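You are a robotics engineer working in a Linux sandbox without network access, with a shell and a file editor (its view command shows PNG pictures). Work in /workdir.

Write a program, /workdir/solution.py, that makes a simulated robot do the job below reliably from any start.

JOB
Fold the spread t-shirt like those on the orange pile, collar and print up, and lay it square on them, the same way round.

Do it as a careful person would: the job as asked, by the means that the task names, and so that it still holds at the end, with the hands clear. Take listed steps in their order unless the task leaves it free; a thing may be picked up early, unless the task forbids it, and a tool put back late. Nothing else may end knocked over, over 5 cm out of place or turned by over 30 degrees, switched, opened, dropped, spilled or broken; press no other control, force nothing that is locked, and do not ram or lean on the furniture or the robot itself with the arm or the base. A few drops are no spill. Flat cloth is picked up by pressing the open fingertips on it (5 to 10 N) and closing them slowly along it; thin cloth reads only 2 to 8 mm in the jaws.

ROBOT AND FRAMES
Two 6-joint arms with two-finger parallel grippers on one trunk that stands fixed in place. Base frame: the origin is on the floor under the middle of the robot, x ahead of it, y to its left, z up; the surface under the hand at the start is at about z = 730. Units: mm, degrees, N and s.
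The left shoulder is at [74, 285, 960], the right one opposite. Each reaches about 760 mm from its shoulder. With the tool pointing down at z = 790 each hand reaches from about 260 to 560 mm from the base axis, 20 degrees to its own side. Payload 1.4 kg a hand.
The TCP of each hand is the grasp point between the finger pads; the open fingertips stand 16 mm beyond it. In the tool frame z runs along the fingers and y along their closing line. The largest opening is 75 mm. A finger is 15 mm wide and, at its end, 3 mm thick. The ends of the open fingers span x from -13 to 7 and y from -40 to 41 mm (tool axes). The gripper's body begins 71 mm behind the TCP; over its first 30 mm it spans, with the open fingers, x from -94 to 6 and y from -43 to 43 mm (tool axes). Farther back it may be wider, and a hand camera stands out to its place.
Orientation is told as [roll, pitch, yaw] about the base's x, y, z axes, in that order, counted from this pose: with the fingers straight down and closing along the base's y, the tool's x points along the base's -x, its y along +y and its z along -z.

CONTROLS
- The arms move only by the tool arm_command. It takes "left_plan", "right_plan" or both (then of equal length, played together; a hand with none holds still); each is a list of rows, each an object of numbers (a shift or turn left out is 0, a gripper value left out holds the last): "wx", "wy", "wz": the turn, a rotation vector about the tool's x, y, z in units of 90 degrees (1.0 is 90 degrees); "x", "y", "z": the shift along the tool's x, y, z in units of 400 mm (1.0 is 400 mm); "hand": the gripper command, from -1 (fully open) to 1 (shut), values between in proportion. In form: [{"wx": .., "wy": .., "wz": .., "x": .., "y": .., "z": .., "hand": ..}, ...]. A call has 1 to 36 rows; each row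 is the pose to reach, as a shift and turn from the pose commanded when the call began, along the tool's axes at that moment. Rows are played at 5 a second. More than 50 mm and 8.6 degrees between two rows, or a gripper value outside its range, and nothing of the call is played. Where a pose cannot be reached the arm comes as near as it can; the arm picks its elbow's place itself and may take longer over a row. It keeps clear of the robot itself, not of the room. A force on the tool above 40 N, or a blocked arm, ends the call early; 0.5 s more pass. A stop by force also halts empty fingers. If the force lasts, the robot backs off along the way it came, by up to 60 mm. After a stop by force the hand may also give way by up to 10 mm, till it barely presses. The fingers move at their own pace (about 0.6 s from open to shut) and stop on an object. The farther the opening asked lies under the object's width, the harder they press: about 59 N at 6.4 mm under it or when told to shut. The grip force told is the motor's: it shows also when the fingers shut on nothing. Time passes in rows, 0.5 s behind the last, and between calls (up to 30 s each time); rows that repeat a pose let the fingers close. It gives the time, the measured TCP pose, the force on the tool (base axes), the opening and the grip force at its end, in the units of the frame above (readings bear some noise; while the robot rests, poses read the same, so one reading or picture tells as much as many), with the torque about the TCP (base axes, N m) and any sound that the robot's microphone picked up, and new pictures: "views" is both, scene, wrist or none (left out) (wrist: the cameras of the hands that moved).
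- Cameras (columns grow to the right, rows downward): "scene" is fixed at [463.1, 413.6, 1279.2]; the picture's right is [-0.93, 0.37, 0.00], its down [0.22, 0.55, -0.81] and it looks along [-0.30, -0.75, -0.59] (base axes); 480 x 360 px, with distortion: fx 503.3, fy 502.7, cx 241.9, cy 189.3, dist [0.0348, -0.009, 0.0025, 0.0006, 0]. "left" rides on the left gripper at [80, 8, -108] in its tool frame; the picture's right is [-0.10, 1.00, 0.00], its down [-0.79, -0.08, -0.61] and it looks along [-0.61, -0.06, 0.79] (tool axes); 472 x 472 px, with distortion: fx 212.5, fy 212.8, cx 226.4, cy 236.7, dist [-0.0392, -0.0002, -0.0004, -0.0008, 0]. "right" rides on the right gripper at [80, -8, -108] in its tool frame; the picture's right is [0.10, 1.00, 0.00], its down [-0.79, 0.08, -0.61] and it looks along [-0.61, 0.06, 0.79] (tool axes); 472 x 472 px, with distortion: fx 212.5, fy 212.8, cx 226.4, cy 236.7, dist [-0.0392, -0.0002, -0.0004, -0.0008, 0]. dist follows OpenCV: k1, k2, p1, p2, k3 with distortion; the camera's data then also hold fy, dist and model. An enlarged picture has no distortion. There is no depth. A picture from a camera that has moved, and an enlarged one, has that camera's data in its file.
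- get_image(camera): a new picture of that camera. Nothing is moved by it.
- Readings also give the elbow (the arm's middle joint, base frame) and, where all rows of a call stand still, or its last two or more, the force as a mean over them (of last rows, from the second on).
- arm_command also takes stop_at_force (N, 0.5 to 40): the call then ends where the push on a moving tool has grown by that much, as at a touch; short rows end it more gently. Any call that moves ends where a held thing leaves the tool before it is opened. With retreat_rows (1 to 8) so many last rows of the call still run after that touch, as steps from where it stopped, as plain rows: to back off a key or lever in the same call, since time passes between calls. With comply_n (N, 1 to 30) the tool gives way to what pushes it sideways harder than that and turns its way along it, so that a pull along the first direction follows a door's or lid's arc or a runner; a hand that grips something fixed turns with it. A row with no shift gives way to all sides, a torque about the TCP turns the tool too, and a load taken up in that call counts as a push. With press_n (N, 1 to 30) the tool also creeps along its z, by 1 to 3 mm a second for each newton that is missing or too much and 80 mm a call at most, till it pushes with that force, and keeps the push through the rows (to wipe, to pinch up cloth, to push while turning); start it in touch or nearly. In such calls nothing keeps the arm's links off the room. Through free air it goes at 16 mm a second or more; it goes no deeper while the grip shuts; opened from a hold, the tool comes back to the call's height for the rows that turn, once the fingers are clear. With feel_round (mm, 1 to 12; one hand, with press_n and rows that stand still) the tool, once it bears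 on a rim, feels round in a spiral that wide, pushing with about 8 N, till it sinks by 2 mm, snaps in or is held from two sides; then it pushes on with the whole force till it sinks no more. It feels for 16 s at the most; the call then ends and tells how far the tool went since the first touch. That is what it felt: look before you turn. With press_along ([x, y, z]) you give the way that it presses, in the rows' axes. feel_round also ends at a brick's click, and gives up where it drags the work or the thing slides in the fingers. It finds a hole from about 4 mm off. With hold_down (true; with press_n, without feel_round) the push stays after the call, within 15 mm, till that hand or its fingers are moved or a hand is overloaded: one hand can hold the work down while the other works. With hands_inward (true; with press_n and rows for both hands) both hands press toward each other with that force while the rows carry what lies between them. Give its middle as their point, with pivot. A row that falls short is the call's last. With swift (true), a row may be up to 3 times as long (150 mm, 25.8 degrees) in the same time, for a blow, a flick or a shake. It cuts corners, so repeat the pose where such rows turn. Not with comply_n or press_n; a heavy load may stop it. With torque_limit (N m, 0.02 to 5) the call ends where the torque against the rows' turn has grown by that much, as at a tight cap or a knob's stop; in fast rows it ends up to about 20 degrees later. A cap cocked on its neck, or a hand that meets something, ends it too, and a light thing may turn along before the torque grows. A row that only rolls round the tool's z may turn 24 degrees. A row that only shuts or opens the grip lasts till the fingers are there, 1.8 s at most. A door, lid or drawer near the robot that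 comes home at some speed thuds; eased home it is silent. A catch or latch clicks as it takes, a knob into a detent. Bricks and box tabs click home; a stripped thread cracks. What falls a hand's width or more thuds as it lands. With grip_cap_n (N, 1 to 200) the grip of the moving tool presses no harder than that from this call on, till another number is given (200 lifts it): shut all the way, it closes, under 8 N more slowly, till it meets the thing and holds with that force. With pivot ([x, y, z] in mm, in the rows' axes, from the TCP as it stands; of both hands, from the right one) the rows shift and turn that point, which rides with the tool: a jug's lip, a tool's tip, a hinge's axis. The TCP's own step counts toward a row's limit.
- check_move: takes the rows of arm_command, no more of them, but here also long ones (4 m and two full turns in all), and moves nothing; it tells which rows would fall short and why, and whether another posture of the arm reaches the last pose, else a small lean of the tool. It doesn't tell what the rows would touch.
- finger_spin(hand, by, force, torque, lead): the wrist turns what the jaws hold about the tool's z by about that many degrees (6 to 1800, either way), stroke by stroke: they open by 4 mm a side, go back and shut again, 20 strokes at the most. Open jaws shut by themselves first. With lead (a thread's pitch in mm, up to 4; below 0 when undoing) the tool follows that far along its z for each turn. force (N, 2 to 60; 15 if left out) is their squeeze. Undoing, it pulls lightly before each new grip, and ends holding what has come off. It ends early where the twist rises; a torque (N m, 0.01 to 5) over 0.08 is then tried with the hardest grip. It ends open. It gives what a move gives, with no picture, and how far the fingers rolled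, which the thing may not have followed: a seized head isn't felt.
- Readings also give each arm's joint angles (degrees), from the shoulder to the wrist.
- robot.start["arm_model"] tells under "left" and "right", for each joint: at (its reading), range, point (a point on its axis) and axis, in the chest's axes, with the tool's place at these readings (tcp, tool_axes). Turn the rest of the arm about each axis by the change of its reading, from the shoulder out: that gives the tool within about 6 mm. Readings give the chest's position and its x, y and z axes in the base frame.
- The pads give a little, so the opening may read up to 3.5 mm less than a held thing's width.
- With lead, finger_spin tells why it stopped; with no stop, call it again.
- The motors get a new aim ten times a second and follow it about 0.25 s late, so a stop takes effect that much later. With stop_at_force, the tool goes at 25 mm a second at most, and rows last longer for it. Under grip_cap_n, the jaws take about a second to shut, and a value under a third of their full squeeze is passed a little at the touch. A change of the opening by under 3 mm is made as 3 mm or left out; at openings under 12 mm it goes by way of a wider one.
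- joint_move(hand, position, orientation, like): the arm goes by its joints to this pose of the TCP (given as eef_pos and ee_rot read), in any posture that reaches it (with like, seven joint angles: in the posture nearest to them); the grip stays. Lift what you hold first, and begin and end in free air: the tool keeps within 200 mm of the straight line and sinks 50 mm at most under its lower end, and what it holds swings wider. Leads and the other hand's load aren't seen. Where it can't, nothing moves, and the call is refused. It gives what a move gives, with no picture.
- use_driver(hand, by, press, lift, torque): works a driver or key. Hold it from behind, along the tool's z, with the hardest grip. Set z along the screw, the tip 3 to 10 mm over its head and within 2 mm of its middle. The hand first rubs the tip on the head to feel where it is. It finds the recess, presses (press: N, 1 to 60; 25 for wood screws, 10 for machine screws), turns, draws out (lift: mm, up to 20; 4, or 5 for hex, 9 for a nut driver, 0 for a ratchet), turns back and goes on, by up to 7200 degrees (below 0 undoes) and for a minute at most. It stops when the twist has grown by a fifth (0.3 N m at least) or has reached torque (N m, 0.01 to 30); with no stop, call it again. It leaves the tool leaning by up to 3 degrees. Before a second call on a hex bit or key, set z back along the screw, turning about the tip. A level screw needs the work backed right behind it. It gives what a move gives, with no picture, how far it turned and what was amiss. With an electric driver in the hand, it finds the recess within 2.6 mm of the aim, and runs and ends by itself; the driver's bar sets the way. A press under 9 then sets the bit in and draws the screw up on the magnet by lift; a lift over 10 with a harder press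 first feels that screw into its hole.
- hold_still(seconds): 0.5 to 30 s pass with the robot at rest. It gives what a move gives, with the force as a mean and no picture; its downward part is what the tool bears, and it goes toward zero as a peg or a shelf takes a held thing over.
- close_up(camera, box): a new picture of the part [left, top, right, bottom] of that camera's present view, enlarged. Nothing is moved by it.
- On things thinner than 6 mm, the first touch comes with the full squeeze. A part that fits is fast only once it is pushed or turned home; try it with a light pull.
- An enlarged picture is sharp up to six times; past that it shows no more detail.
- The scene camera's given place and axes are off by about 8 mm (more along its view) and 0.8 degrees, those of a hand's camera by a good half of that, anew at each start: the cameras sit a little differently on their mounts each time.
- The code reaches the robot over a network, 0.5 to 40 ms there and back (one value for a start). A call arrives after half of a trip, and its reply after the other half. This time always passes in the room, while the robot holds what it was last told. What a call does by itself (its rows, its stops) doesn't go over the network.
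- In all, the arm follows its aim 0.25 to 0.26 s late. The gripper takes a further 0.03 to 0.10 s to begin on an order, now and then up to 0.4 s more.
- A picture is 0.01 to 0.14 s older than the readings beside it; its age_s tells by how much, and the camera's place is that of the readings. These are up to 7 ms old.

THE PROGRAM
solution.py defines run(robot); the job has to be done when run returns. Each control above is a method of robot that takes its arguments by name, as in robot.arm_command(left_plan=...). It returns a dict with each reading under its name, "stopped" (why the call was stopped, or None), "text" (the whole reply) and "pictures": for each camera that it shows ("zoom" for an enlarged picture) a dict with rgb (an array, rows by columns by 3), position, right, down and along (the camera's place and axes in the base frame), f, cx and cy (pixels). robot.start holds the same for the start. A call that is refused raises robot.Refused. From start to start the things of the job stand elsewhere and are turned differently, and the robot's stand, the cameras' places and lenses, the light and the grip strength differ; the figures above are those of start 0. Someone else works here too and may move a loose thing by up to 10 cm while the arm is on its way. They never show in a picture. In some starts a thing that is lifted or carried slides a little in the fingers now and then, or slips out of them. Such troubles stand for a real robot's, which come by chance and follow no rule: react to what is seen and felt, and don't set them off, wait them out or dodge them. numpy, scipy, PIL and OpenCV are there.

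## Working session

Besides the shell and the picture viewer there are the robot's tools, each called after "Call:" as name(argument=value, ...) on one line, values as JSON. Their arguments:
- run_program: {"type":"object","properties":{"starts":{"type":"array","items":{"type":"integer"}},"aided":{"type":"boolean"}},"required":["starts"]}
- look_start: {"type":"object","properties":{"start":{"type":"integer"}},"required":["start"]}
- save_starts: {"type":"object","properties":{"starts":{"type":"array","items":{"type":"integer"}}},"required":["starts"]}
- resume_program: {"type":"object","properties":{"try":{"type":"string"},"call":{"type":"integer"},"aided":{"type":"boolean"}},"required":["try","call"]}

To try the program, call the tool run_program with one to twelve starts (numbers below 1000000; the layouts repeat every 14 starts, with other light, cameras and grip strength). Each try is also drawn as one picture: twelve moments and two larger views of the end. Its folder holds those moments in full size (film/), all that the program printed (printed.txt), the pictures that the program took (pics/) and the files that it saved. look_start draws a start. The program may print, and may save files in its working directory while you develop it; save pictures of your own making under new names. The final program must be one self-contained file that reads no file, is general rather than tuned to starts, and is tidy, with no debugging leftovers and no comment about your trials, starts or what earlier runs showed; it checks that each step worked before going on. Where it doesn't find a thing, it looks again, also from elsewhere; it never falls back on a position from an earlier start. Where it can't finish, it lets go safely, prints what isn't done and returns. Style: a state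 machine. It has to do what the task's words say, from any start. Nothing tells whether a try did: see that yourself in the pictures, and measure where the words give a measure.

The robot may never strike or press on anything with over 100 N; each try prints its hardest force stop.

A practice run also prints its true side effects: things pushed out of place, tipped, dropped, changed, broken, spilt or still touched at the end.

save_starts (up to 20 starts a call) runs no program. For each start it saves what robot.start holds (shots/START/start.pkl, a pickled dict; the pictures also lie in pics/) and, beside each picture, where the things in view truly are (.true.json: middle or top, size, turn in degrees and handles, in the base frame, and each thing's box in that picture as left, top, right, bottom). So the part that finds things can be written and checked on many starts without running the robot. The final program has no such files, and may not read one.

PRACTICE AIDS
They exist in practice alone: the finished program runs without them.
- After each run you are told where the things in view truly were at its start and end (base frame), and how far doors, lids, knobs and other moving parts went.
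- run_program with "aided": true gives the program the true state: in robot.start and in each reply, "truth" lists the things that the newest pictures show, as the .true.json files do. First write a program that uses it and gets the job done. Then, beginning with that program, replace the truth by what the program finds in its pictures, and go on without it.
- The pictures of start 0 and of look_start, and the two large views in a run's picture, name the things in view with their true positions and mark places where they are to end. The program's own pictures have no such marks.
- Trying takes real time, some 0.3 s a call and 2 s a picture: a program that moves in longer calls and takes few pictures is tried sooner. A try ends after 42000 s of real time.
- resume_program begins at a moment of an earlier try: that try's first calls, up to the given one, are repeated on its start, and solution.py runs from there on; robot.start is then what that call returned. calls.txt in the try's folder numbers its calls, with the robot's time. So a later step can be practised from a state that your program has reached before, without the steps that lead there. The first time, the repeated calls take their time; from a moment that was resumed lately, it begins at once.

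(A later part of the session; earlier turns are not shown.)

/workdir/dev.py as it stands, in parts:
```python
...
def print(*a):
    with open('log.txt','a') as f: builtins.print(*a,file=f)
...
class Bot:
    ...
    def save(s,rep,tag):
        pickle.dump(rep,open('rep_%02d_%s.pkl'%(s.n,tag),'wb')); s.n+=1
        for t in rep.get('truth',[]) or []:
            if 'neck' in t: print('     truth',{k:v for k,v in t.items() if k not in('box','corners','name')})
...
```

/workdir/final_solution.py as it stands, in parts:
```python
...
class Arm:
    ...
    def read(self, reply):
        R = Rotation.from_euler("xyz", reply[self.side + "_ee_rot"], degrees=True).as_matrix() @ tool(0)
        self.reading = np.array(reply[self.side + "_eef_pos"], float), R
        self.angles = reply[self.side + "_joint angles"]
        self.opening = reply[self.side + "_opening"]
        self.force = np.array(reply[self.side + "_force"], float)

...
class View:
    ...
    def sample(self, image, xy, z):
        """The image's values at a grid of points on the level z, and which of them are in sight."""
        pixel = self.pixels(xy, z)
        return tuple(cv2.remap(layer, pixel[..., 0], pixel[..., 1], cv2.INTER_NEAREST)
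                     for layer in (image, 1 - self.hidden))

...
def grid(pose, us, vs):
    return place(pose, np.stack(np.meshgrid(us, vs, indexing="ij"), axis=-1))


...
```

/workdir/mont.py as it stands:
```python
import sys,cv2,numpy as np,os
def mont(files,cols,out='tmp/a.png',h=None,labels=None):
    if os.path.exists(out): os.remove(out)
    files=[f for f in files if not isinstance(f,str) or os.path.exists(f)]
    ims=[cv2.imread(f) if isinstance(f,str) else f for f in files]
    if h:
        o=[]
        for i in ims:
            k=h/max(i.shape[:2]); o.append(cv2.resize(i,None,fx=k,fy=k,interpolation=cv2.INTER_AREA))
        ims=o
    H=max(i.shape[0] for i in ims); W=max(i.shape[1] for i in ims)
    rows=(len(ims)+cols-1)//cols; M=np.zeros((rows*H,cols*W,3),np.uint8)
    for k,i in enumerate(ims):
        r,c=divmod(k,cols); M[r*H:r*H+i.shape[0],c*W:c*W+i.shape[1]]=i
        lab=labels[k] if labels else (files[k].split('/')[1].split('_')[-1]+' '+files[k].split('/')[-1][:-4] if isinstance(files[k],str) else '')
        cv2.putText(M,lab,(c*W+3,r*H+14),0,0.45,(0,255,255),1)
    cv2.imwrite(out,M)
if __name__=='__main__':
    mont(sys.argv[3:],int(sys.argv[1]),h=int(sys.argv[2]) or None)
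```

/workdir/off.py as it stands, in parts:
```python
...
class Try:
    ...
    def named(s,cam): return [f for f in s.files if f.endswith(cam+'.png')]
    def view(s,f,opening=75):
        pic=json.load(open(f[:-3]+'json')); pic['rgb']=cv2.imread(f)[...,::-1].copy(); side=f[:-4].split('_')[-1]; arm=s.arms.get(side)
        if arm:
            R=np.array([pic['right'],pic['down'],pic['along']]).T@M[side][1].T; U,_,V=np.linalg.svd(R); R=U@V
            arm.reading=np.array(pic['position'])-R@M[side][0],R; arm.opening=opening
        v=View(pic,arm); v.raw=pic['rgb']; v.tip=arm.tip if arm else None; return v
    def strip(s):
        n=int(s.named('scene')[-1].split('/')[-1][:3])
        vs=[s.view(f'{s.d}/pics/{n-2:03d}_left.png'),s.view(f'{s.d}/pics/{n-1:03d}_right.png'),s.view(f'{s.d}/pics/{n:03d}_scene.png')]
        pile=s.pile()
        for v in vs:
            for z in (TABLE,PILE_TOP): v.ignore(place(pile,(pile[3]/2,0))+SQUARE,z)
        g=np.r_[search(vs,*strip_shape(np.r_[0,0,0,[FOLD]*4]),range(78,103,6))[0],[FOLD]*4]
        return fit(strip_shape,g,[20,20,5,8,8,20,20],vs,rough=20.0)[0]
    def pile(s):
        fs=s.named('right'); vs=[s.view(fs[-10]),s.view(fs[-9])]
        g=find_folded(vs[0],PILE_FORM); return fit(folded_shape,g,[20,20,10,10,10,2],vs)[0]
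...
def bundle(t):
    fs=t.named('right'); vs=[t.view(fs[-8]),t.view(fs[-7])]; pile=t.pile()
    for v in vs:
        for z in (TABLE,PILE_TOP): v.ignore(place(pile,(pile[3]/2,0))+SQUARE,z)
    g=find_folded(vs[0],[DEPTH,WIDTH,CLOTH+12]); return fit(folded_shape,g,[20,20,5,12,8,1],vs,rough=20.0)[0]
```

```bash
cd /workdir; python t31.py 093 top && cp tmp/a.png tmp/b.png; python t46.py 093 196 201; cat t31.py t46.py
```

```text
# end views of a clean run from pics/: top view before and after smoothing (t31.py RUN top|oblique|bundle)
import sys,glob,json,cv2,numpy as np
from core import *
from show import top
from mont import mont
run,kind=sys.argv[1:3]; ims=[];lab=[]
def pic(f):
    d=json.load(open(f[:-3]+'json')); d['rgb']=cv2.imread(f)[...,::-1].copy(); v=View(d); v.raw=d['rgb']; return v
for d in sorted(glob.glob(f'runs/{run}_start*'),key=lambda d:int(d.split('start')[1])):
    s=d.split('start')[1]
    if len(sys.argv)>3 and s not in sys.argv[3:]: continue
    fs=sorted(glob.glob(d+'/pics/*_right.png'))
    if kind=='oblique':
        ims.append(cv2.resize(pic(fs[-1]).raw[:260,90:370,::-1],None,fx=1.15,fy=1.15,interpolation=cv2.INTER_CUBIC)); lab.append(s)
    elif kind=='top':
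        p=pic(fs[-10]); g=find_folded(p,PILE_FORM); g=fit(folded_shape,g,[20,20,10,10,10,1],[p])[0]; c=place(g,(g[3]/2,0))
        for f in (fs[-4],fs[-2]):
            im=top([pic(f)],816,c[0]-140,c[0]+140,c[1]-135,c[1]+135,1.25)
            P=folded_shape(g)[0]; cv2.polylines(im,[np.c_[(c[1]+135-P[:,1])/1.25,(c[0]+140-P[:,0])/1.25].astype(np.int32)],True,(255,255,0)); ims.append(im); lab.append(s)
    else:
        ims.append(pic(fs[-8]).raw[:260,90:370,::-1]); lab.append(s)
mont(ims,6 if kind=='top' else 4,labels=lab)
import sys, glob
from PIL import Image, ImageDraw
import numpy as np
run=sys.argv[1]; lo,hi=int(sys.argv[2]),int(sys.argv[3])
ds=sorted(glob.glob(f'runs/{run}_start*'), key=lambda d:int(d.split('start')[1]))[lo:hi]
W=Image.new('RGB',(1500,500*((len(ds)+1)//2)*3//4))
def crop(im,box):
    a=np.asarray(im.crop(box).convert('RGB')).astype(int)
    m=(a[...,0]>200)&(a[...,2]>200)&(a[...,1]<90)
    ys,xs=np.nonzero(m)
    if len(xs)==0: return im.crop(box).resize((375,375))
    cx,cy=(xs.min()+xs.max())/2+box[0],(ys.min()+ys.max())/2+box[1]
    r=max(np.ptp(xs),np.ptp(ys))/2+12
    return im.crop((int(cx-r),int(cy-r),int(cx+r),int(cy+r))).resize((375,375),Image.LANCZOS)
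for i,d in enumerate(ds):
    im=Image.open(d+'/film.png')
    x,y=(i%2)*750,(i//2)*375
    W.paste(crop(im,(0,600,640,1000)),(x,y)); W.paste(crop(im,(640,600,1280,1000)),(x+375,y))
    ImageDraw.Draw(W).text((x+4,y+4),d.split('/')[-1],fill='white')
W.save('tmp/a.png')Traceback (most recent call last):
    fh = fp.fileno()
         ^^^^^^^^^
AttributeError: '_idat' object has no attribute 'fileno'

During handling of the above exception, another exception occurred:

Traceback (most recent call last):
  File "/workdir/t46.py", line 20, in <module>
    W.save('tmp/a.png')
    ~~~~~~^^^^^^^^^^^^^
ValueError: cannot write empty image
```

View /workdir/tmp/b.png

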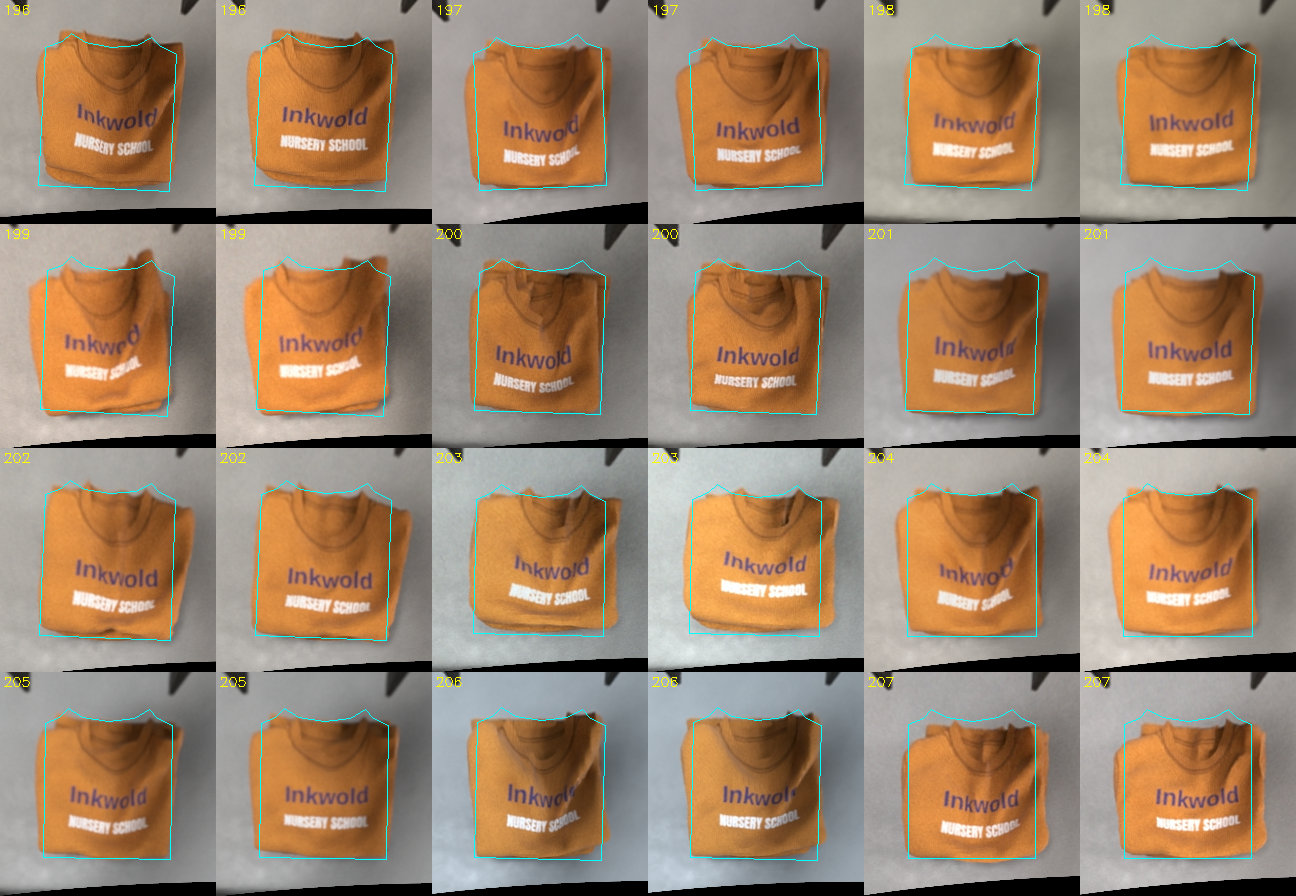

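```bash
cd /workdir && diff solution.py tmp/sol_093.py && python t46.py 093 0 6 && cp tmp/a.png tmp/b.png && python t46.py 093 6 12 && cp tmp/a.png tmp/c.png; cat t69.py; cat t66.py
```

```text
# final state from the last overhead picture: print angle/offset and edge profile, in the pile's frame (t69.py RUN...)
import sys,glob,json,cv2,numpy as np,pickle
from core import *
from show import top,load,files
from mont import mont
np.set_printoptions(precision=0,suppress=True,linewidth=200)
def pic(f):
    d=json.load(open(f[:-3]+'json')); d['rgb']=cv2.imread(f)[...,::-1].copy(); v=View(d); v.raw=d['rgb']; v.hidden[298:]=1; return v
def views(d):
    if glob.glob(d+'/v_*'):
        r=d[5:]; return load(files(r,'*carry_right')[0]),load(files(r,'*smooth_right')[0]),load(files(r,'*inspect_right')[-2])
    fs=sorted(glob.glob(d+'/pics/*_right.png')); return pic(fs[-10]),pic(fs[-4]),pic(fs[-2])
def measure(v,frame,z):
    us,vs=np.arange(-50,240,1.),np.arange(-140,140,1.); xy=grid(frame,us,vs)
    px=v.pixels(xy,z); im=cv2.remap(v.raw,px[...,0],px[...,1],cv2.INTER_LINEAR).astype(float)
    cl=v.sample(v.cloth,xy,z)[0]>0; inner=cv2.erode(cl.astype(np.uint8),np.ones((15,15),np.uint8))>0
    white=inner&(im[...,2]>0.72*im[...,0])&(im.sum(2)>1.25*np.median(im.sum(2)[inner]))
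    P=np.argwhere(white).astype(float); m=P.mean(0); w,V=np.linalg.eigh(np.cov(P.T)); a=V[:,1]*np.sign(V[1,1])
    ang=np.degrees(np.arctan2(a[0],a[1]))
    side=[(vs[np.nonzero(cl[int(u+50)])[0][[0,-1]]] if cl[int(u+50)].any() else [np.nan]*2) for u in (35,70,110,150)]
    ends=[(us[np.nonzero(cl[:,int(q+140)])[0][[0,-1]]]) for q in (-60,0,60)]
    return np.r_[ang,us[0]+m[0],vs[0]+m[1],np.array(side).T.ravel(),np.array(ends).T.ravel()],im
if __name__=='__main__':
  for run in sys.argv[1:]:
    R=[];PI=[];B=[];avg=[]
    for d in sorted(glob.glob(f'runs/{run}_start*'),key=lambda d:int(d.split('start')[1])):
        p,b,f=views(d); g=find_folded(p,PILE_FORM); g=fit(folded_shape,g,[20,20,10,10,10,1],[p])[0]
        PI.append(measure(p,g[:3],786)[0]); r,im=measure(f,g[:3],812); R.append(r); avg.append(im); B.append(measure(b,g[:3],812)[0])
    print(run,'ang,u,v | +y side x4 | -y side x4 | collar end x3 | fold end x3')
    print(' pile ',np.nanmean(PI,0)); print(' laid ',np.nanmean(B,0)); print(' final',np.nanmean(R,0)); print(' sd   ',np.nanstd(R,0))
# clean run: strip (left overview), hem view, bundle, laid, final  (t66.py RUN starts)
import sys,glob,json,cv2,numpy as np
from core import *
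from show import top
from mont import mont
run=sys.argv[1]; ims=[];lab=[]
def pic(f):
    d=json.load(open(f[:-3]+'json')); d['rgb']=cv2.imread(f)[...,::-1].copy(); v=View(d); v.raw=d['rgb']; return v
for s in sys.argv[2:]:
    d=f'runs/{run}_start{s}'
    fs=sorted(glob.glob(d+'/pics/*_right.png')); ls=sorted(glob.glob(d+'/pics/*_left.png')); sc=sorted(glob.glob(d+'/pics/*_scene.png'))
    n=int(sc[-1].split('/')[-1][:3])
    a,b=pic(f'{d}/pics/{n-2:03d}_left.png'),pic(f'{d}/pics/{n-1:03d}_right.png')
    im=top([a,b],737,260,560,-180,320,1.6); ims.append(np.ascontiguousarray(np.rot90(im))); lab.append(s)
    ims.append(cv2.resize(pic(ls[-1]).raw[:330,60:400,::-1],None,fx=.95,fy=.95)); lab.append('hem')
    p=pic(fs[-8]); g=find_folded(p,[DEPTH,WIDTH,CLOTH+12]); 
    xy=grid(np.zeros(3),np.arange(250,650,4.),np.arange(-200,250,4.)); m=p.evidence(xy,745)>0; c=xy[m].mean(0)
    im=top([p],748,c[0]-125,c[0]+125,c[1]-125,c[1]+125,.8); ims.append(np.ascontiguousarray(np.rot90(im,-1))); lab.append('bundle')
    p=pic(fs[-10]); g=find_folded(p,PILE_FORM); g=fit(folded_shape,g,[20,20,10,10,10,1],[p])[0]; c=place(g,(g[3]/2,0))
    ims.append(top([pic(fs[-4])],812,c[0]-125,c[0]+125,c[1]-125,c[1]+125,.8)); lab.append('laid')
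H=313
rows=[np.hstack([cv2.putText(cv2.resize(i,(int(i.shape[1]*H/i.shape[0]),H)),l,(3,14),0,.5,(0,255,255)) for i,l in zip(ims[k:k+4],lab[k:k+4])]) for k in range(0,len(ims),4)]
cv2.imwrite('tmp/a.png',np.vstack(rows))
```

View /workdir/tmp/b.png

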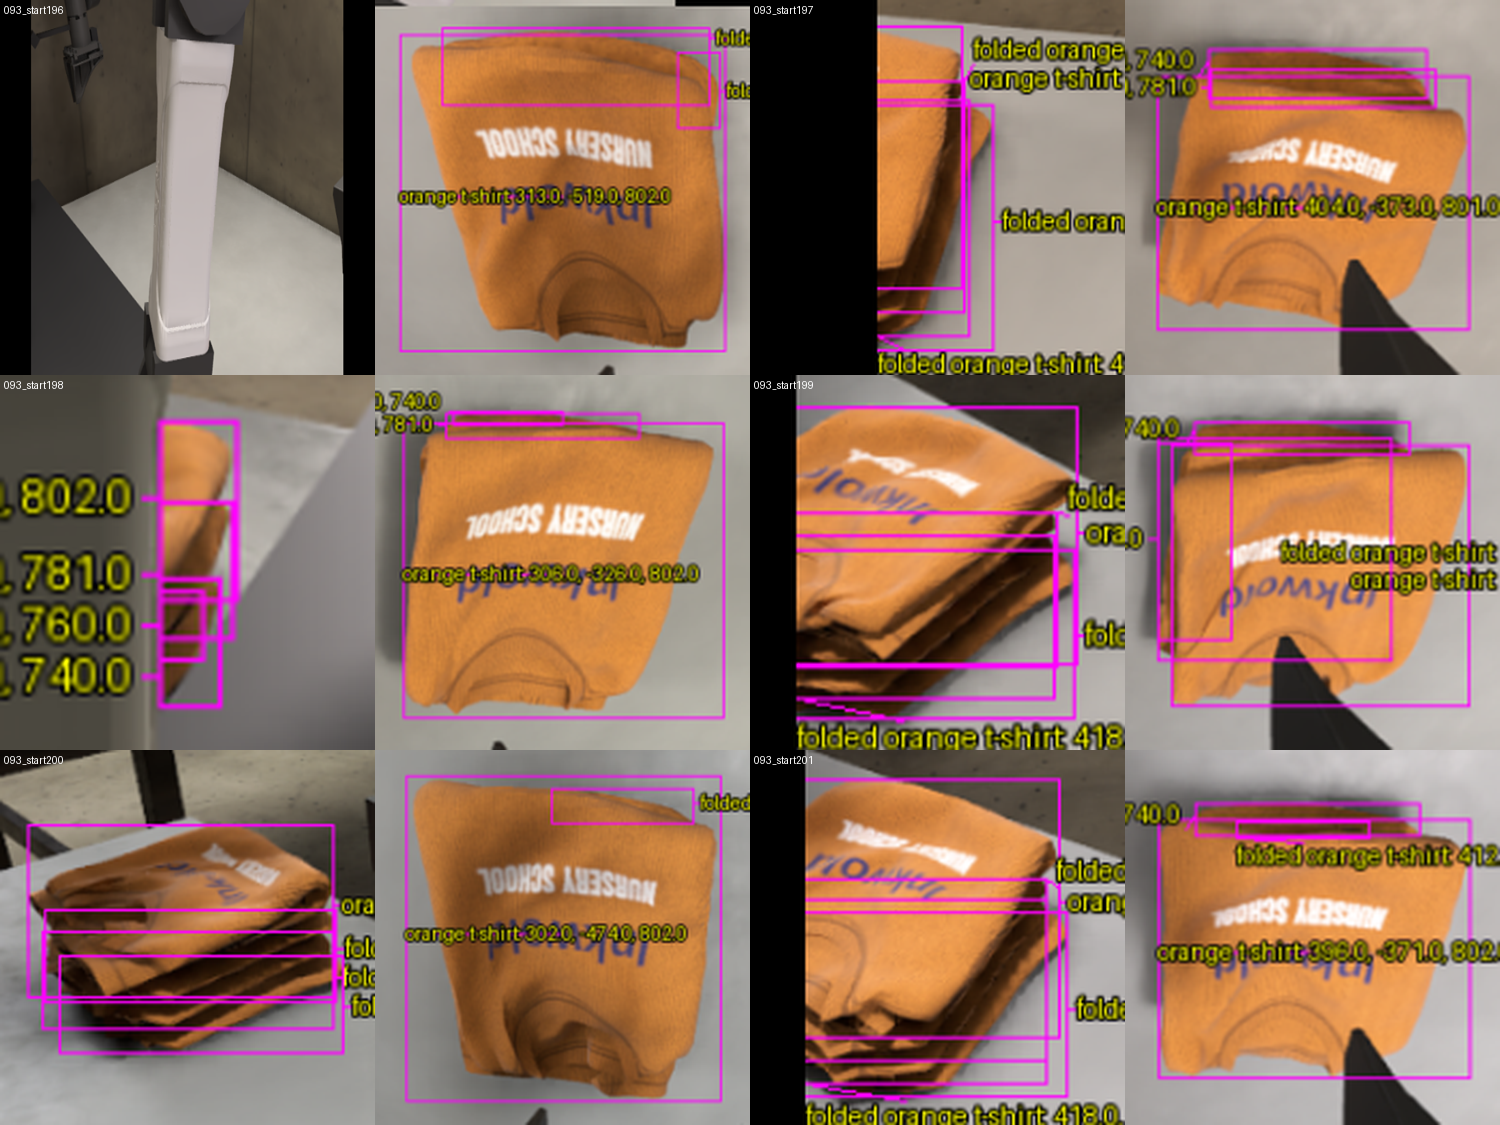

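View /workdir/tmp/c.png

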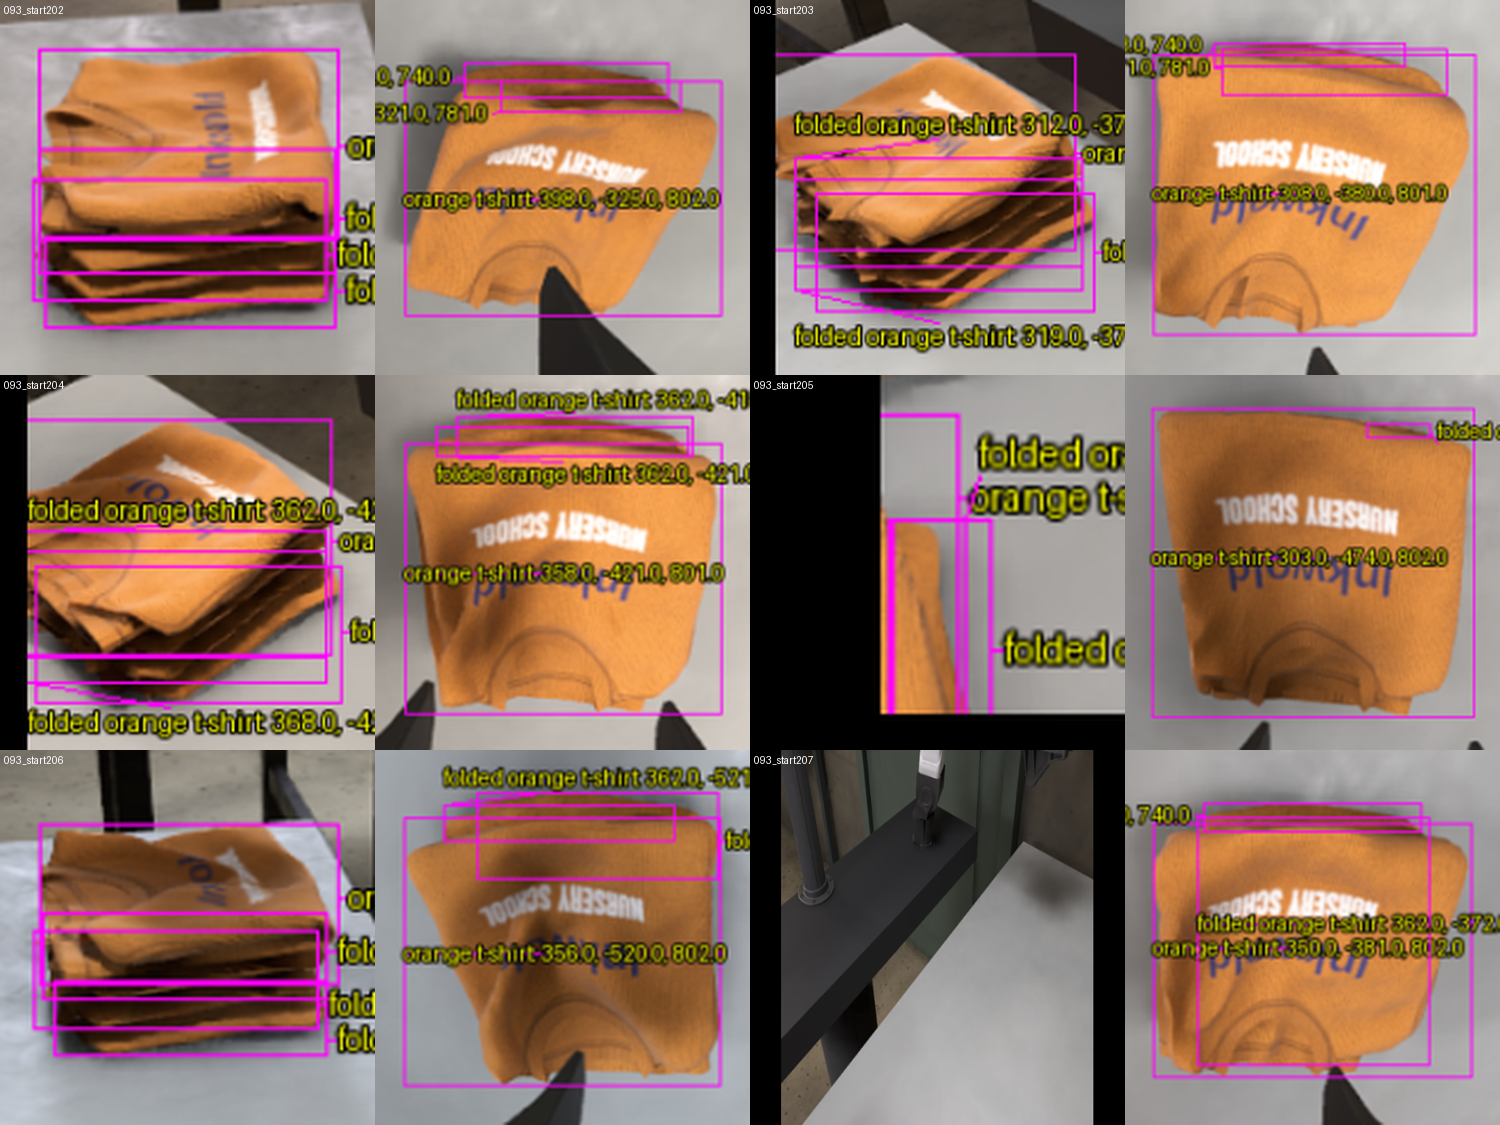

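```bash
cd /workdir && python t69.py 071 072 093; cat t71.py; python - <<'E'
import json,glob
f=glob.glob('/workdir/shots/0/pics/*scene*.true.json')+glob.glob('/workdir/shots/0/pics/*right*.true.json')
for x in f: print(x,open(x).read()[:1500])
E
```

```text
071 ang,u,v | +y side x4 | -y side x4 | collar end x3 | fold end x3
 pile  [ -1. 139.  -1. -84. -84. -80. -80.  82.  82.  82.  80.  14.  10.  15. 184. 189. 183.]
 laid  [  1. 146.  -4. -86. -91. -90. -86.  85.  84.  82.  83.   7.  11.  10. 185. 189. 185.]
 final [ -0. 145.  -3. -89. -94. -92. -89.  87.  85.  84.  83.   7.  12.  12. 186. 190. 186.]
 sd    [2. 8. 5. 9. 6. 5. 4. 3. 3. 3. 4. 5. 6. 7. 5. 5. 6.]
072 ang,u,v | +y side x4 | -y side x4 | collar end x3 | fold end x3
 pile  [ -1. 140.  -3. -85. -85. -81. -80.  84.  84.  83.  80.  14.   9.  14. 186. 191. 184.]
 laid  [  0. 142.  -3. -90. -93. -90. -85.  91.  89.  87.  86.   8.  12.   5. 187. 191. 186.]
 final [ -1. 143.  -1. -90. -97. -93. -88.  91.  91.  89.  86.  10.  12.   8. 188. 192. 189.]
 sd    [ 5. 11.  9.  8.  7.  6.  4. 10.  9.  6.  5. 10.  6. 13.  5.  6.  8.]
093 ang,u,v | +y side x4 | -y side x4 | collar end x3 | fold end x3
 pile  [ -1. 138.  -1. -84. -84. -80. -79.  82.  82.  81.  79.  14.  10.  15. 184. 188. 182.]
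 laid  [  1. 145.  -2. -85. -91. -89. -85.  88.  88.  86.  86.  10.  13.  13. 186. 190. 184.]
 final [ -1. 142.   0. -87. -94. -91. -87.  90.  89.  88.  88.   9.  13.  11. 185. 189. 184.]
 sd    [3. 6. 5. 9. 5. 4. 5. 9. 7. 6. 5. 8. 6. 7. 6. 4. 6.]
# laid views (before smoothing), clean or aided runs: t71.py RUN...
import sys,glob,json,cv2,numpy as np
from core import *
from show import top,load,files
from mont import mont
def pic(f):
    d=json.load(open(f[:-3]+'json')); d['rgb']=cv2.imread(f)[...,::-1].copy(); v=View(d); v.raw=d['rgb']; return v
ims=[];lab=[]
for run in sys.argv[1:]:
  for d in sorted(glob.glob(f'runs/{run}_start*'),key=lambda d:int(d.split('start')[1])):
    if glob.glob(d+'/v_*'):
        F=files(d[5:],'*smooth_right')
        if not F: continue
        p=load(F[0])
    else: p=pic(sorted(glob.glob(d+'/pics/*_right.png'))[-4])
    xy=grid(np.zeros(3),np.arange(150,600,4.),np.arange(-700,-150,4.)); c=xy[p.evidence(xy,812)>0].mean(0)
    ims.append(top([p],812,c[0]-120,c[0]+120,c[1]-120,c[1]+120,1.1)); lab.append(d[5:].replace('_start',' '))
mont(ims,6,labels=lab)
/workdir/shots/0/pics/000_scene.true.json {"time_s": 0.0, "things": [{"name": "orange t-shirt", "centre": [420.0, -46.0, 732.0], "corners": [[610.0, -215.0, 732.0], [639.0, 84.0, 733.0], [342.0, 193.0, 733.0], [297.0, -265.0, 733.0]], "top_z": 739.0, "own_corners": [[610.0, -215.0, 732.0], [639.0, 84.0, 733.0], [342.0, 193.0, 733.0], [297.0, -265.0, 733.0]], "lies_open": 1.0, "neck": [241.0, -28.0, 732.0], "box": [-17, 203, 298, 383]}, {"name": "folded orange t-shirt", "centre": [312.0, -521.0, 781.0], "size": [180.0, 199.0, 20.0], "yaw": -90.0, "tilt": 0, "foot_top_z": [771.0, 791.0], "box": [96, 92, 191, 146]}, {"name": "folded orange t-shirt", "centre": [318.0, -523.0, 760.0], "size": [180.0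, 199.0, 20.0], "yaw": -89.0, "tilt": 0, "foot_top_z": [748.0, 773.0], "box": [95, 118, 183, 155]}, {"name": "folded orange t-shirt", "centre": [312.0, -518.0, 740.0], "size": [180.0, 199.0, 20.0], "yaw": -91.0, "tilt": 0, "foot_top_z": [727.0, 752.0], "box": [100, 132, 193, 165]}]}
/workdir/shots/0/pics/000_right.true.json {"time_s": 0.0, "things": [{"name": "orange t-shirt", "centre": [420.0, -46.0, 732.0], "corners": [[610.0, -215.0, 732.0], [639.0, 84.0, 733.0], [342.0, 193.0, 733.0], [297.0, -265.0, 733.0]], "top_z": 739.0, "own_corners": [[610.0, -215.0, 732.0], [639.0, 84.0, 733.0], [342.0, 193.0, 733.0], [297.0, -265.0, 733.0]], "lies_open": 1.0, "neck": [241.0, -28.0, 732.0], "box": [228, 115, 474, 299]}, {"name": "folded orange t-shirt", "centre": [312.0, -521.0, 781.0], "size": [180.0, 199.0, 20.0], "yaw": -90.0, "tilt": 0, "foot_top_z": [771.0, 791.0], "box": [-44, 35, 116, 216]}, {"name": "folded orange t-shirt", "centre": [318.0, -523.0, 760.0], "size": [180.0, 199.0, 20.0], "yaw": -89.0, "tilt": 0, "foot_top_z": [748.0, 773.0], "box": [65, 63, 121, 203]}, {"name": "folded orange t-shirt", "centre": [312.0, -518.0, 740.0], "size": [180.0, 199.0, 20.0], "yaw": -91.0, "tilt": 0, "foot_top_z": [727.0, 752.0], "box": [-9, 39, 128, 194]}]}
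```

```bash
cd /workdir && python t66.py 093 200 203 206 207
```

```text
(no output)
```

View /workdir/tmp/a.png

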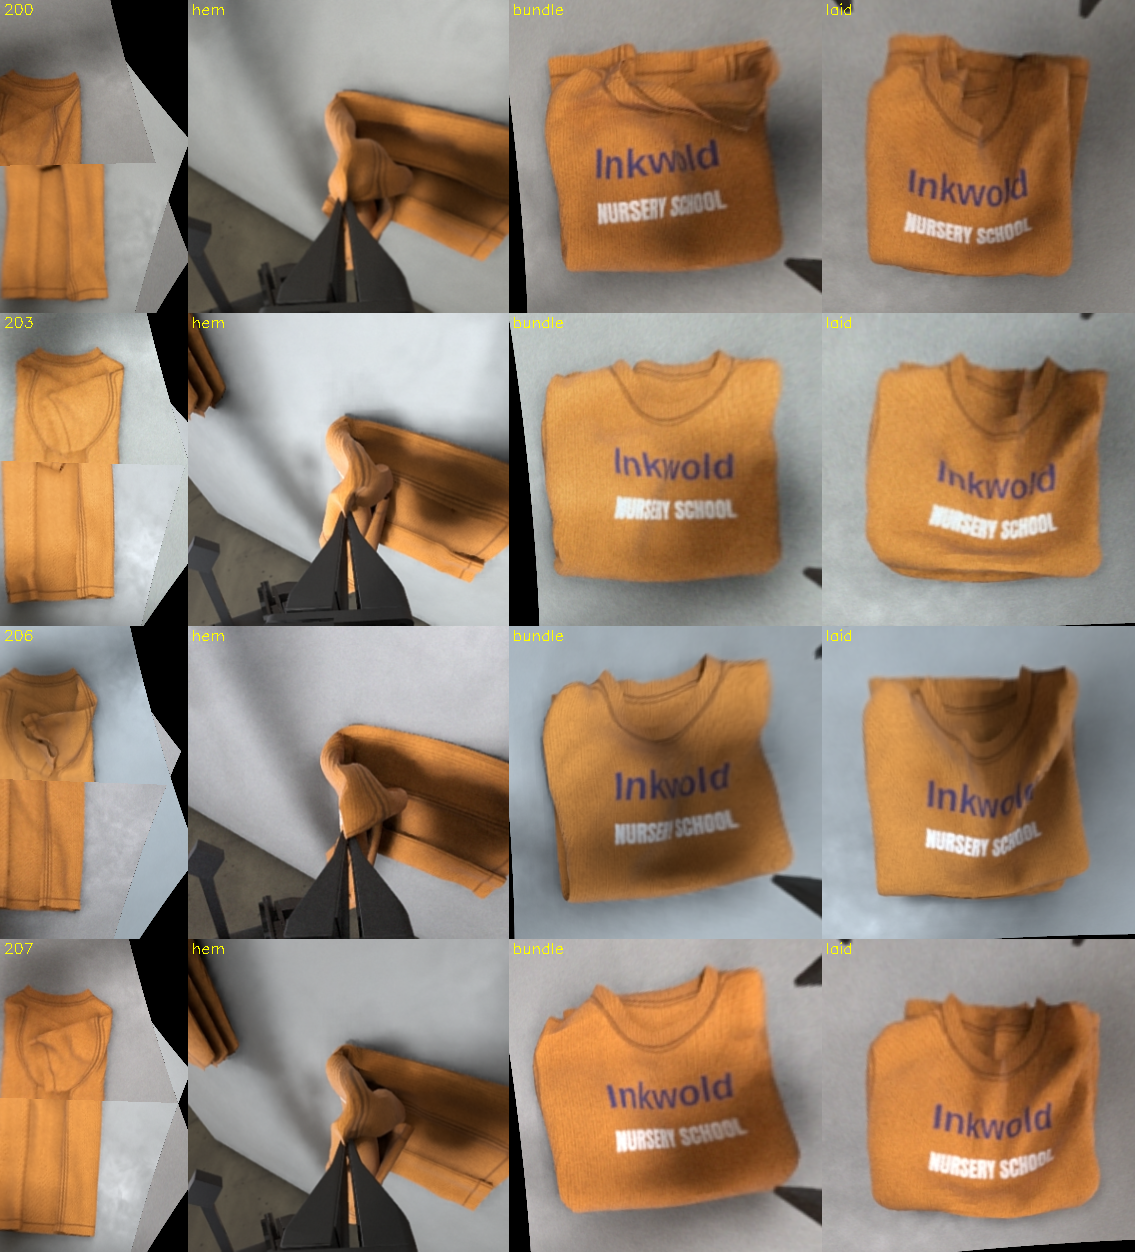

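```bash
cd /workdir; cat off.py t73.py; ls runs/093_start200/pics | tr '\n' ' '; cat t64.py t62.py
```

```text
"""Offline views of clean tries, with the calibration rebuilt from their survey pictures."""
import os,glob,json,pickle,numpy as np,cv2
from core import *
np.set_printoptions(precision=1,suppress=True,linewidth=200)
ST=pickle.load(open('/workdir/shots/0/start.pkl','rb'))
def mounts(st):
    out={}
    for side in SIDES:
        a=Arm(side,st); p,R=a.reading; pic=st['pictures'][side]
        out[side]=R.T@(np.array(pic['position'])-p),R.T@np.array([pic['right'],pic['down'],pic['along']]).T
    return out
M=mounts(ST)
class Try:
    def __init__(s,run,start):
        s.d=f'/workdir/runs/{run}_start{start}'; s.arms={h:Arm(h,ST) for h in SIDES}; s.files=sorted(glob.glob(s.d+'/pics/*.png'))
        cache=s.d+'/errors_off.pkl'
        if not os.path.exists(cache):
            views=[s.view(f) for f in s.files[:10]]
            pose=search(views[3:6],mirrored(PATTERN),CLOTH,range(-180,180,6))[0]
            shirt=fit(spread_shape,pose,[40,40,10],views[3:6],rough=20.0)[0]
            _,errors,agree=fit(spread_shape,shirt,[40,40,10],views,learn=True)
            pickle.dump({a.side:e for a,e in errors.items()},open(cache,'wb'))
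        for h,e in pickle.load(open(cache,'rb')).items(): s.arms[h].error=e
    def named(s,cam): return [f for f in s.files if f.endswith(cam+'.png')]
    def view(s,f,opening=75):
        pic=json.load(open(f[:-3]+'json')); pic['rgb']=cv2.imread(f)[...,::-1].copy(); side=f[:-4].split('_')[-1]; arm=s.arms.get(side)
        if arm:
            R=np.array([pic['right'],pic['down'],pic['along']]).T@M[side][1].T; U,_,V=np.linalg.svd(R); R=U@V
            arm.reading=np.array(pic['position'])-R@M[side][0],R; arm.opening=opening
        v=View(pic,arm); v.raw=pic['rgb']; v.tip=arm.tip if arm else None; return v
    def strip(s):
        n=int(s.named('scene')[-1].split('/')[-1][:3])
        vs=[s.view(f'{s.d}/pics/{n-2:03d}_left.png'),s.view(f'{s.d}/pics/{n-1:03d}_right.png'),s.view(f'{s.d}/pics/{n:03d}_scene.png')]
        pile=s.pile()
        for v in vs:
            for z in (TABLE,PILE_TOP): v.ignore(place(pile,(pile[3]/2,0))+SQUARE,z)
        g=np.r_[search(vs,*strip_shape(np.r_[0,0,0,[FOLD]*4]),range(78,103,6))[0],[FOLD]*4]
        return fit(strip_shape,g,[20,20,5,8,8,20,20],vs,rough=20.0)[0]
    def pile(s):
        fs=s.named('right'); vs=[s.view(fs[-10]),s.view(fs[-9])]
        g=find_folded(vs[0],PILE_FORM); return fit(folded_shape,g,[20,20,10,10,10,2],vs)[0]
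if __name__=='__main__':
    for k in range(4):
        m=mounts(pickle.load(open(f'/workdir/shots/{k}/start.pkl','rb'))); print([(m[h][0],turn_of(M[h][1].T@m[h][1])) for h in SIDES])
def bundle(t):
    fs=t.named('right'); vs=[t.view(fs[-8]),t.view(fs[-7])]; pile=t.pile()
    for v in vs:
        for z in (TABLE,PILE_TOP): v.ignore(place(pile,(pile[3]/2,0))+SQUARE,z)
    g=find_folded(vs[0],[DEPTH,WIDTH,CLOTH+12]); return fit(folded_shape,g,[20,20,5,12,8,1],vs,rough=20.0)[0]
# hem fit offline: t73.py RUN starts
import sys
from off import *
from show import draw
from mont import mont
ims=[];lab=[]
for st in sys.argv[2:]:
    t=Try(sys.argv[1],st); sh=t.strip(); top,bottom=(sh[5:7]-sh[3:5])/2
    line=np.r_[place(sh,(0,top)),sh[2]+np.degrees((bottom-top)/LENGTH)]; dr=LENGTH-(HEM_Y-line[1])/heading(line[2])[1]; hem=np.r_[place(line,(LENGTH-dr,0)),line[2]]
    def end(p): return place(p,[(-300,-p[3]),(0,-p[3]),(0,p[3]),(-300,p[3])]),CLOTH+6
    view,half=t.view(t.named('left')[-1],3),sh[[4,6]].mean()
    view.keep_edges(place(hem,[(-120,-half-45),(50,-half-45),(50,half+45),(-120,half+45)]),CLOTH)
    found,_,agree=fit(end,np.r_[hem,half],[15,18,4,3],[view],rough=20.0)
    print(st,'strip',sh,'hem',hem,'found-hem',found-np.r_[hem,half],'agree',agree,len(view.edge))
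    ims.append(draw(view,[end(found)])[:330]); lab.append(st)
mont(ims,4,h=260,labels=lab)
000_left.json 000_left.png 000_right.json 000_right.png 000_scene.json 000_scene.png 002_left.json 002_left.png 003_right.json 003_right.png 004_scene.json 004_scene.png 006_left.json 006_left.png 007_right.json 007_right.png 010_left.json 010_left.png 011_right.json 011_right.png 013_right.json 013_right.png 015_right.json 015_right.png 018_left.json 018_left.png 019_right.json 019_right.png 020_scene.json 020_scene.png 030_left.json 030_left.png 031_right.json 031_right.png 032_scene.json 032_scene.png 035_left.json 035_left.png 036_right.json 036_right.png 042_left.json 042_left.png 043_right.json 043_right.png 055_left.json 055_left.png 056_right.json 056_right.png 057_scene.json 057_scene.png 059_left.json 059_left.png 060_right.json 060_right.png 067_left.json 067_left.png 068_right.json 068_right.png 078_left.json 078_left.png 079_right.json 079_right.png 080_scene.json 080_scene.png 084_left.json 084_left.png 089_left.json 089_left.png 096_right.json 096_right.png 101_right.json 101_right.png 107_left.json 107_left.png 109_left.json 109_left.png 118_right.json 118_right.png 120_right.json 120_right.png 122_right.json 122_right.png 125_right.json 125_right.png 127_right.json 127_right.png 140_right.json 140_right.png 146_right.json 146_right.png 148_right.json 148_right.png 196_right.json 196_right.png 198_right.json 198_right.png # side fold: drag and width error: t64.py RUN...
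import sys,glob,re,numpy as np
np.set_printoptions(precision=0,suppress=True,linewidth=200)
def G(l): return [np.array(x.replace(',',' ').split(),float) for x in re.findall(r'\[([^\]]*)\]',l)]
rows=[]
for run in sys.argv[1:]:
  for d in sorted(glob.glob(f'runs/{run}_start*')):
    L=open(d+'/log.txt').read().split('\n')
    try: i=[k for k,l in enumerate(L) if l.startswith('== side')][-1]; j=[k for k,l in enumerate(L) if k>i and l.startswith('== halve')][0]
    except IndexError: continue
    a=G([l for l in L[i:j] if 'located' in l][0])[0]; b=G([l for l in L[j:] if 'located' in l][0])[0]
    calls=[k for k in range(i,j) if L[k].startswith('  #')]
    def T(k): return G([l for l in L[:k] if ' T mid' in l][-1])
    land=calls[-3]; t0,t1=T(calls[-2]),T(j); tips=[np.array(x.split(','),float) for x in re.findall(r'tip\[([^\]]*)\]',L[land])]; op=re.findall(r'op ([\d.]+)',L[land])
    src=open(d+'/core_used.py').read(); w=(164,169) if 'STRIP_WIDTHS' in src else (170,170)
    tgt=np.clip(np.array(w)-a[3:5],75,89)
    rows.append([t1[1][0]-t0[1][0],*(b[5:7]-tgt),*(b[3:5]+b[5:7]),tips[1][2]])
    print(d[5:],'neck drag %3.0f'%rows[-1][0],'slv-neck %3.0f -> %3.0f'%(t0[3][2]-t0[1][0],t1[3][2]-t1[1][0]),'z',tips[0][2],tips[1][2],'op',*op,'target',tgt,'err',b[5:7]-tgt,'first',b[3:5]-a[3:5],'W',b[3:5]+b[5:7])
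r=np.array(rows); print(r.mean(0),r.std(0)); np.set_printoptions(precision=2); print(np.corrcoef(r.T))
# bundles from above (aided runs): t62.py RUN [starts]
from show import *
run=sys.argv[1]; ims=[];lab=[]
for d in sorted(glob.glob(f'runs/{run}_start*'),key=lambda d:int(d.split('start')[1])):
    d=d[5:]
    if len(sys.argv)>2 and d.split('start')[1] not in sys.argv[2:]: continue
    C=files(d,'*carry_right')
    if len(C)<3: continue
    v=load(C[2]); t=[t for t in v.d['truth'] if 'neck' in t][0]; pc=np.array(t['centre'][:2]); r=.7
    im=top([v],748,pc[0]-120,pc[0]+120,pc[1]-130,pc[1]+130,r)
    def px(P): return np.c_[(pc[1]+130-P[:,1])/r,(pc[0]+120-P[:,0])/r].astype(np.int32)
    for P in [t['neck']]+t['own_corners'][:2]: cv2.circle(im,tuple(px(np.array([P[:2]]))[0].tolist()),3,(0,255,0),-1)
    ims.append(im); lab.append('%s top %d'%(d.replace('_start',' '),t['top_z']-730))
mont(ims,4,labels=lab)
```

```bash
cd /workdir && cat > t80.py <<'E'
# width by stage for clean runs
import sys
from off import *
from multiprocessing import Pool
def extent(v,frame,z):
    us,vs=np.arange(-50,240,1.),np.arange(-140,140,1.); cl=v.sample(v.cloth,grid(frame,us,vs),z)[0]>0
    side=np.array([(vs[np.nonzero(cl[int(u+50)])[0][[0,-1]]] if cl[int(u+50)].any() else [np.nan]*2) for u in (40,70,110,150)])
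    ends=np.array([(us[np.nonzero(cl[:,int(q+140)])[0][[0,-1]]]) for q in (-55,0,55)])
    return side,ends
def one(a):
    run,st=a
    try:
        t=Try(run,st); sh=t.strip(); b=bundle(t); fs=t.named('right'); pile=t.pile()
        sb,eb=extent(t.view(fs[-8]),b[:3],745)
        out=[extent(t.view(f),pile[:3],808) for f in (fs[-4],fs[-2])]
        return np.r_[st,sh[3:7],np.diff(sb).ravel(),np.diff(eb).ravel(),np.diff(out[0][0]).ravel(),np.diff(out[1][0]).ravel(),np.diff(out[1][1]).ravel(),out[1][0][:,0].min(),out[1][0][:,1].max(),pile[3:6]]
    except Exception as e: print(a,e); return None
if __name__=='__main__':
    jobs=[(r,int(d.split('start')[1])) for r in sys.argv[1:] for d in sorted(glob.glob(f'runs/{r}_start*'))]
    R=np.array([x for x in Pool(4).map(one,jobs) if x is not None]); np.set_printoptions(precision=0,linewidth=220)
    print('st | far top,bottom near top,bottom | bundle w x4 | len x3 | laid w x4 | final w x4 | len x3 | near far | pile')
    print(R); print(R.mean(0)); print(R.std(0)); np.save('tmp/t80.npy',R)
E
nproc; time python t80.py 071 072 093
```

```text
2
st | far top,bottom near top,bottom | bundle w x4 | len x3 | laid w x4 | final w x4 | len x3 | near far | pile
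[[172.  85.  80. ... 191. 163. 786.]
 [173.  85.  81. ... 190. 162. 786.]
 [174.  89.  81. ... 191. 162. 786.]
 ...
 [205.  86.  83. ... 187. 163. 786.]
 [206.  88.  79. ... 190. 164. 786.]
 [207.  87.  82. ... 189. 163. 786.]]
[190.  87.  84.  79.  85. 182. 183. 182. 179. 174. 177. 186. 180. 181. 177. 173. 183. 186. 182. 176. 180. 180. 177. -96.  93. 190. 163. 786.]
[10.  4.  4.  9.  6. 10. 10. 10. 12.  8.  6.  8.  9.  8.  7.  7.  9.  8.  7.  7.  7.  5.  4.  6.  7.  1.  1.  0.]
real	0m20.127s
user	0m38.929s
sys	0m0.813s
```

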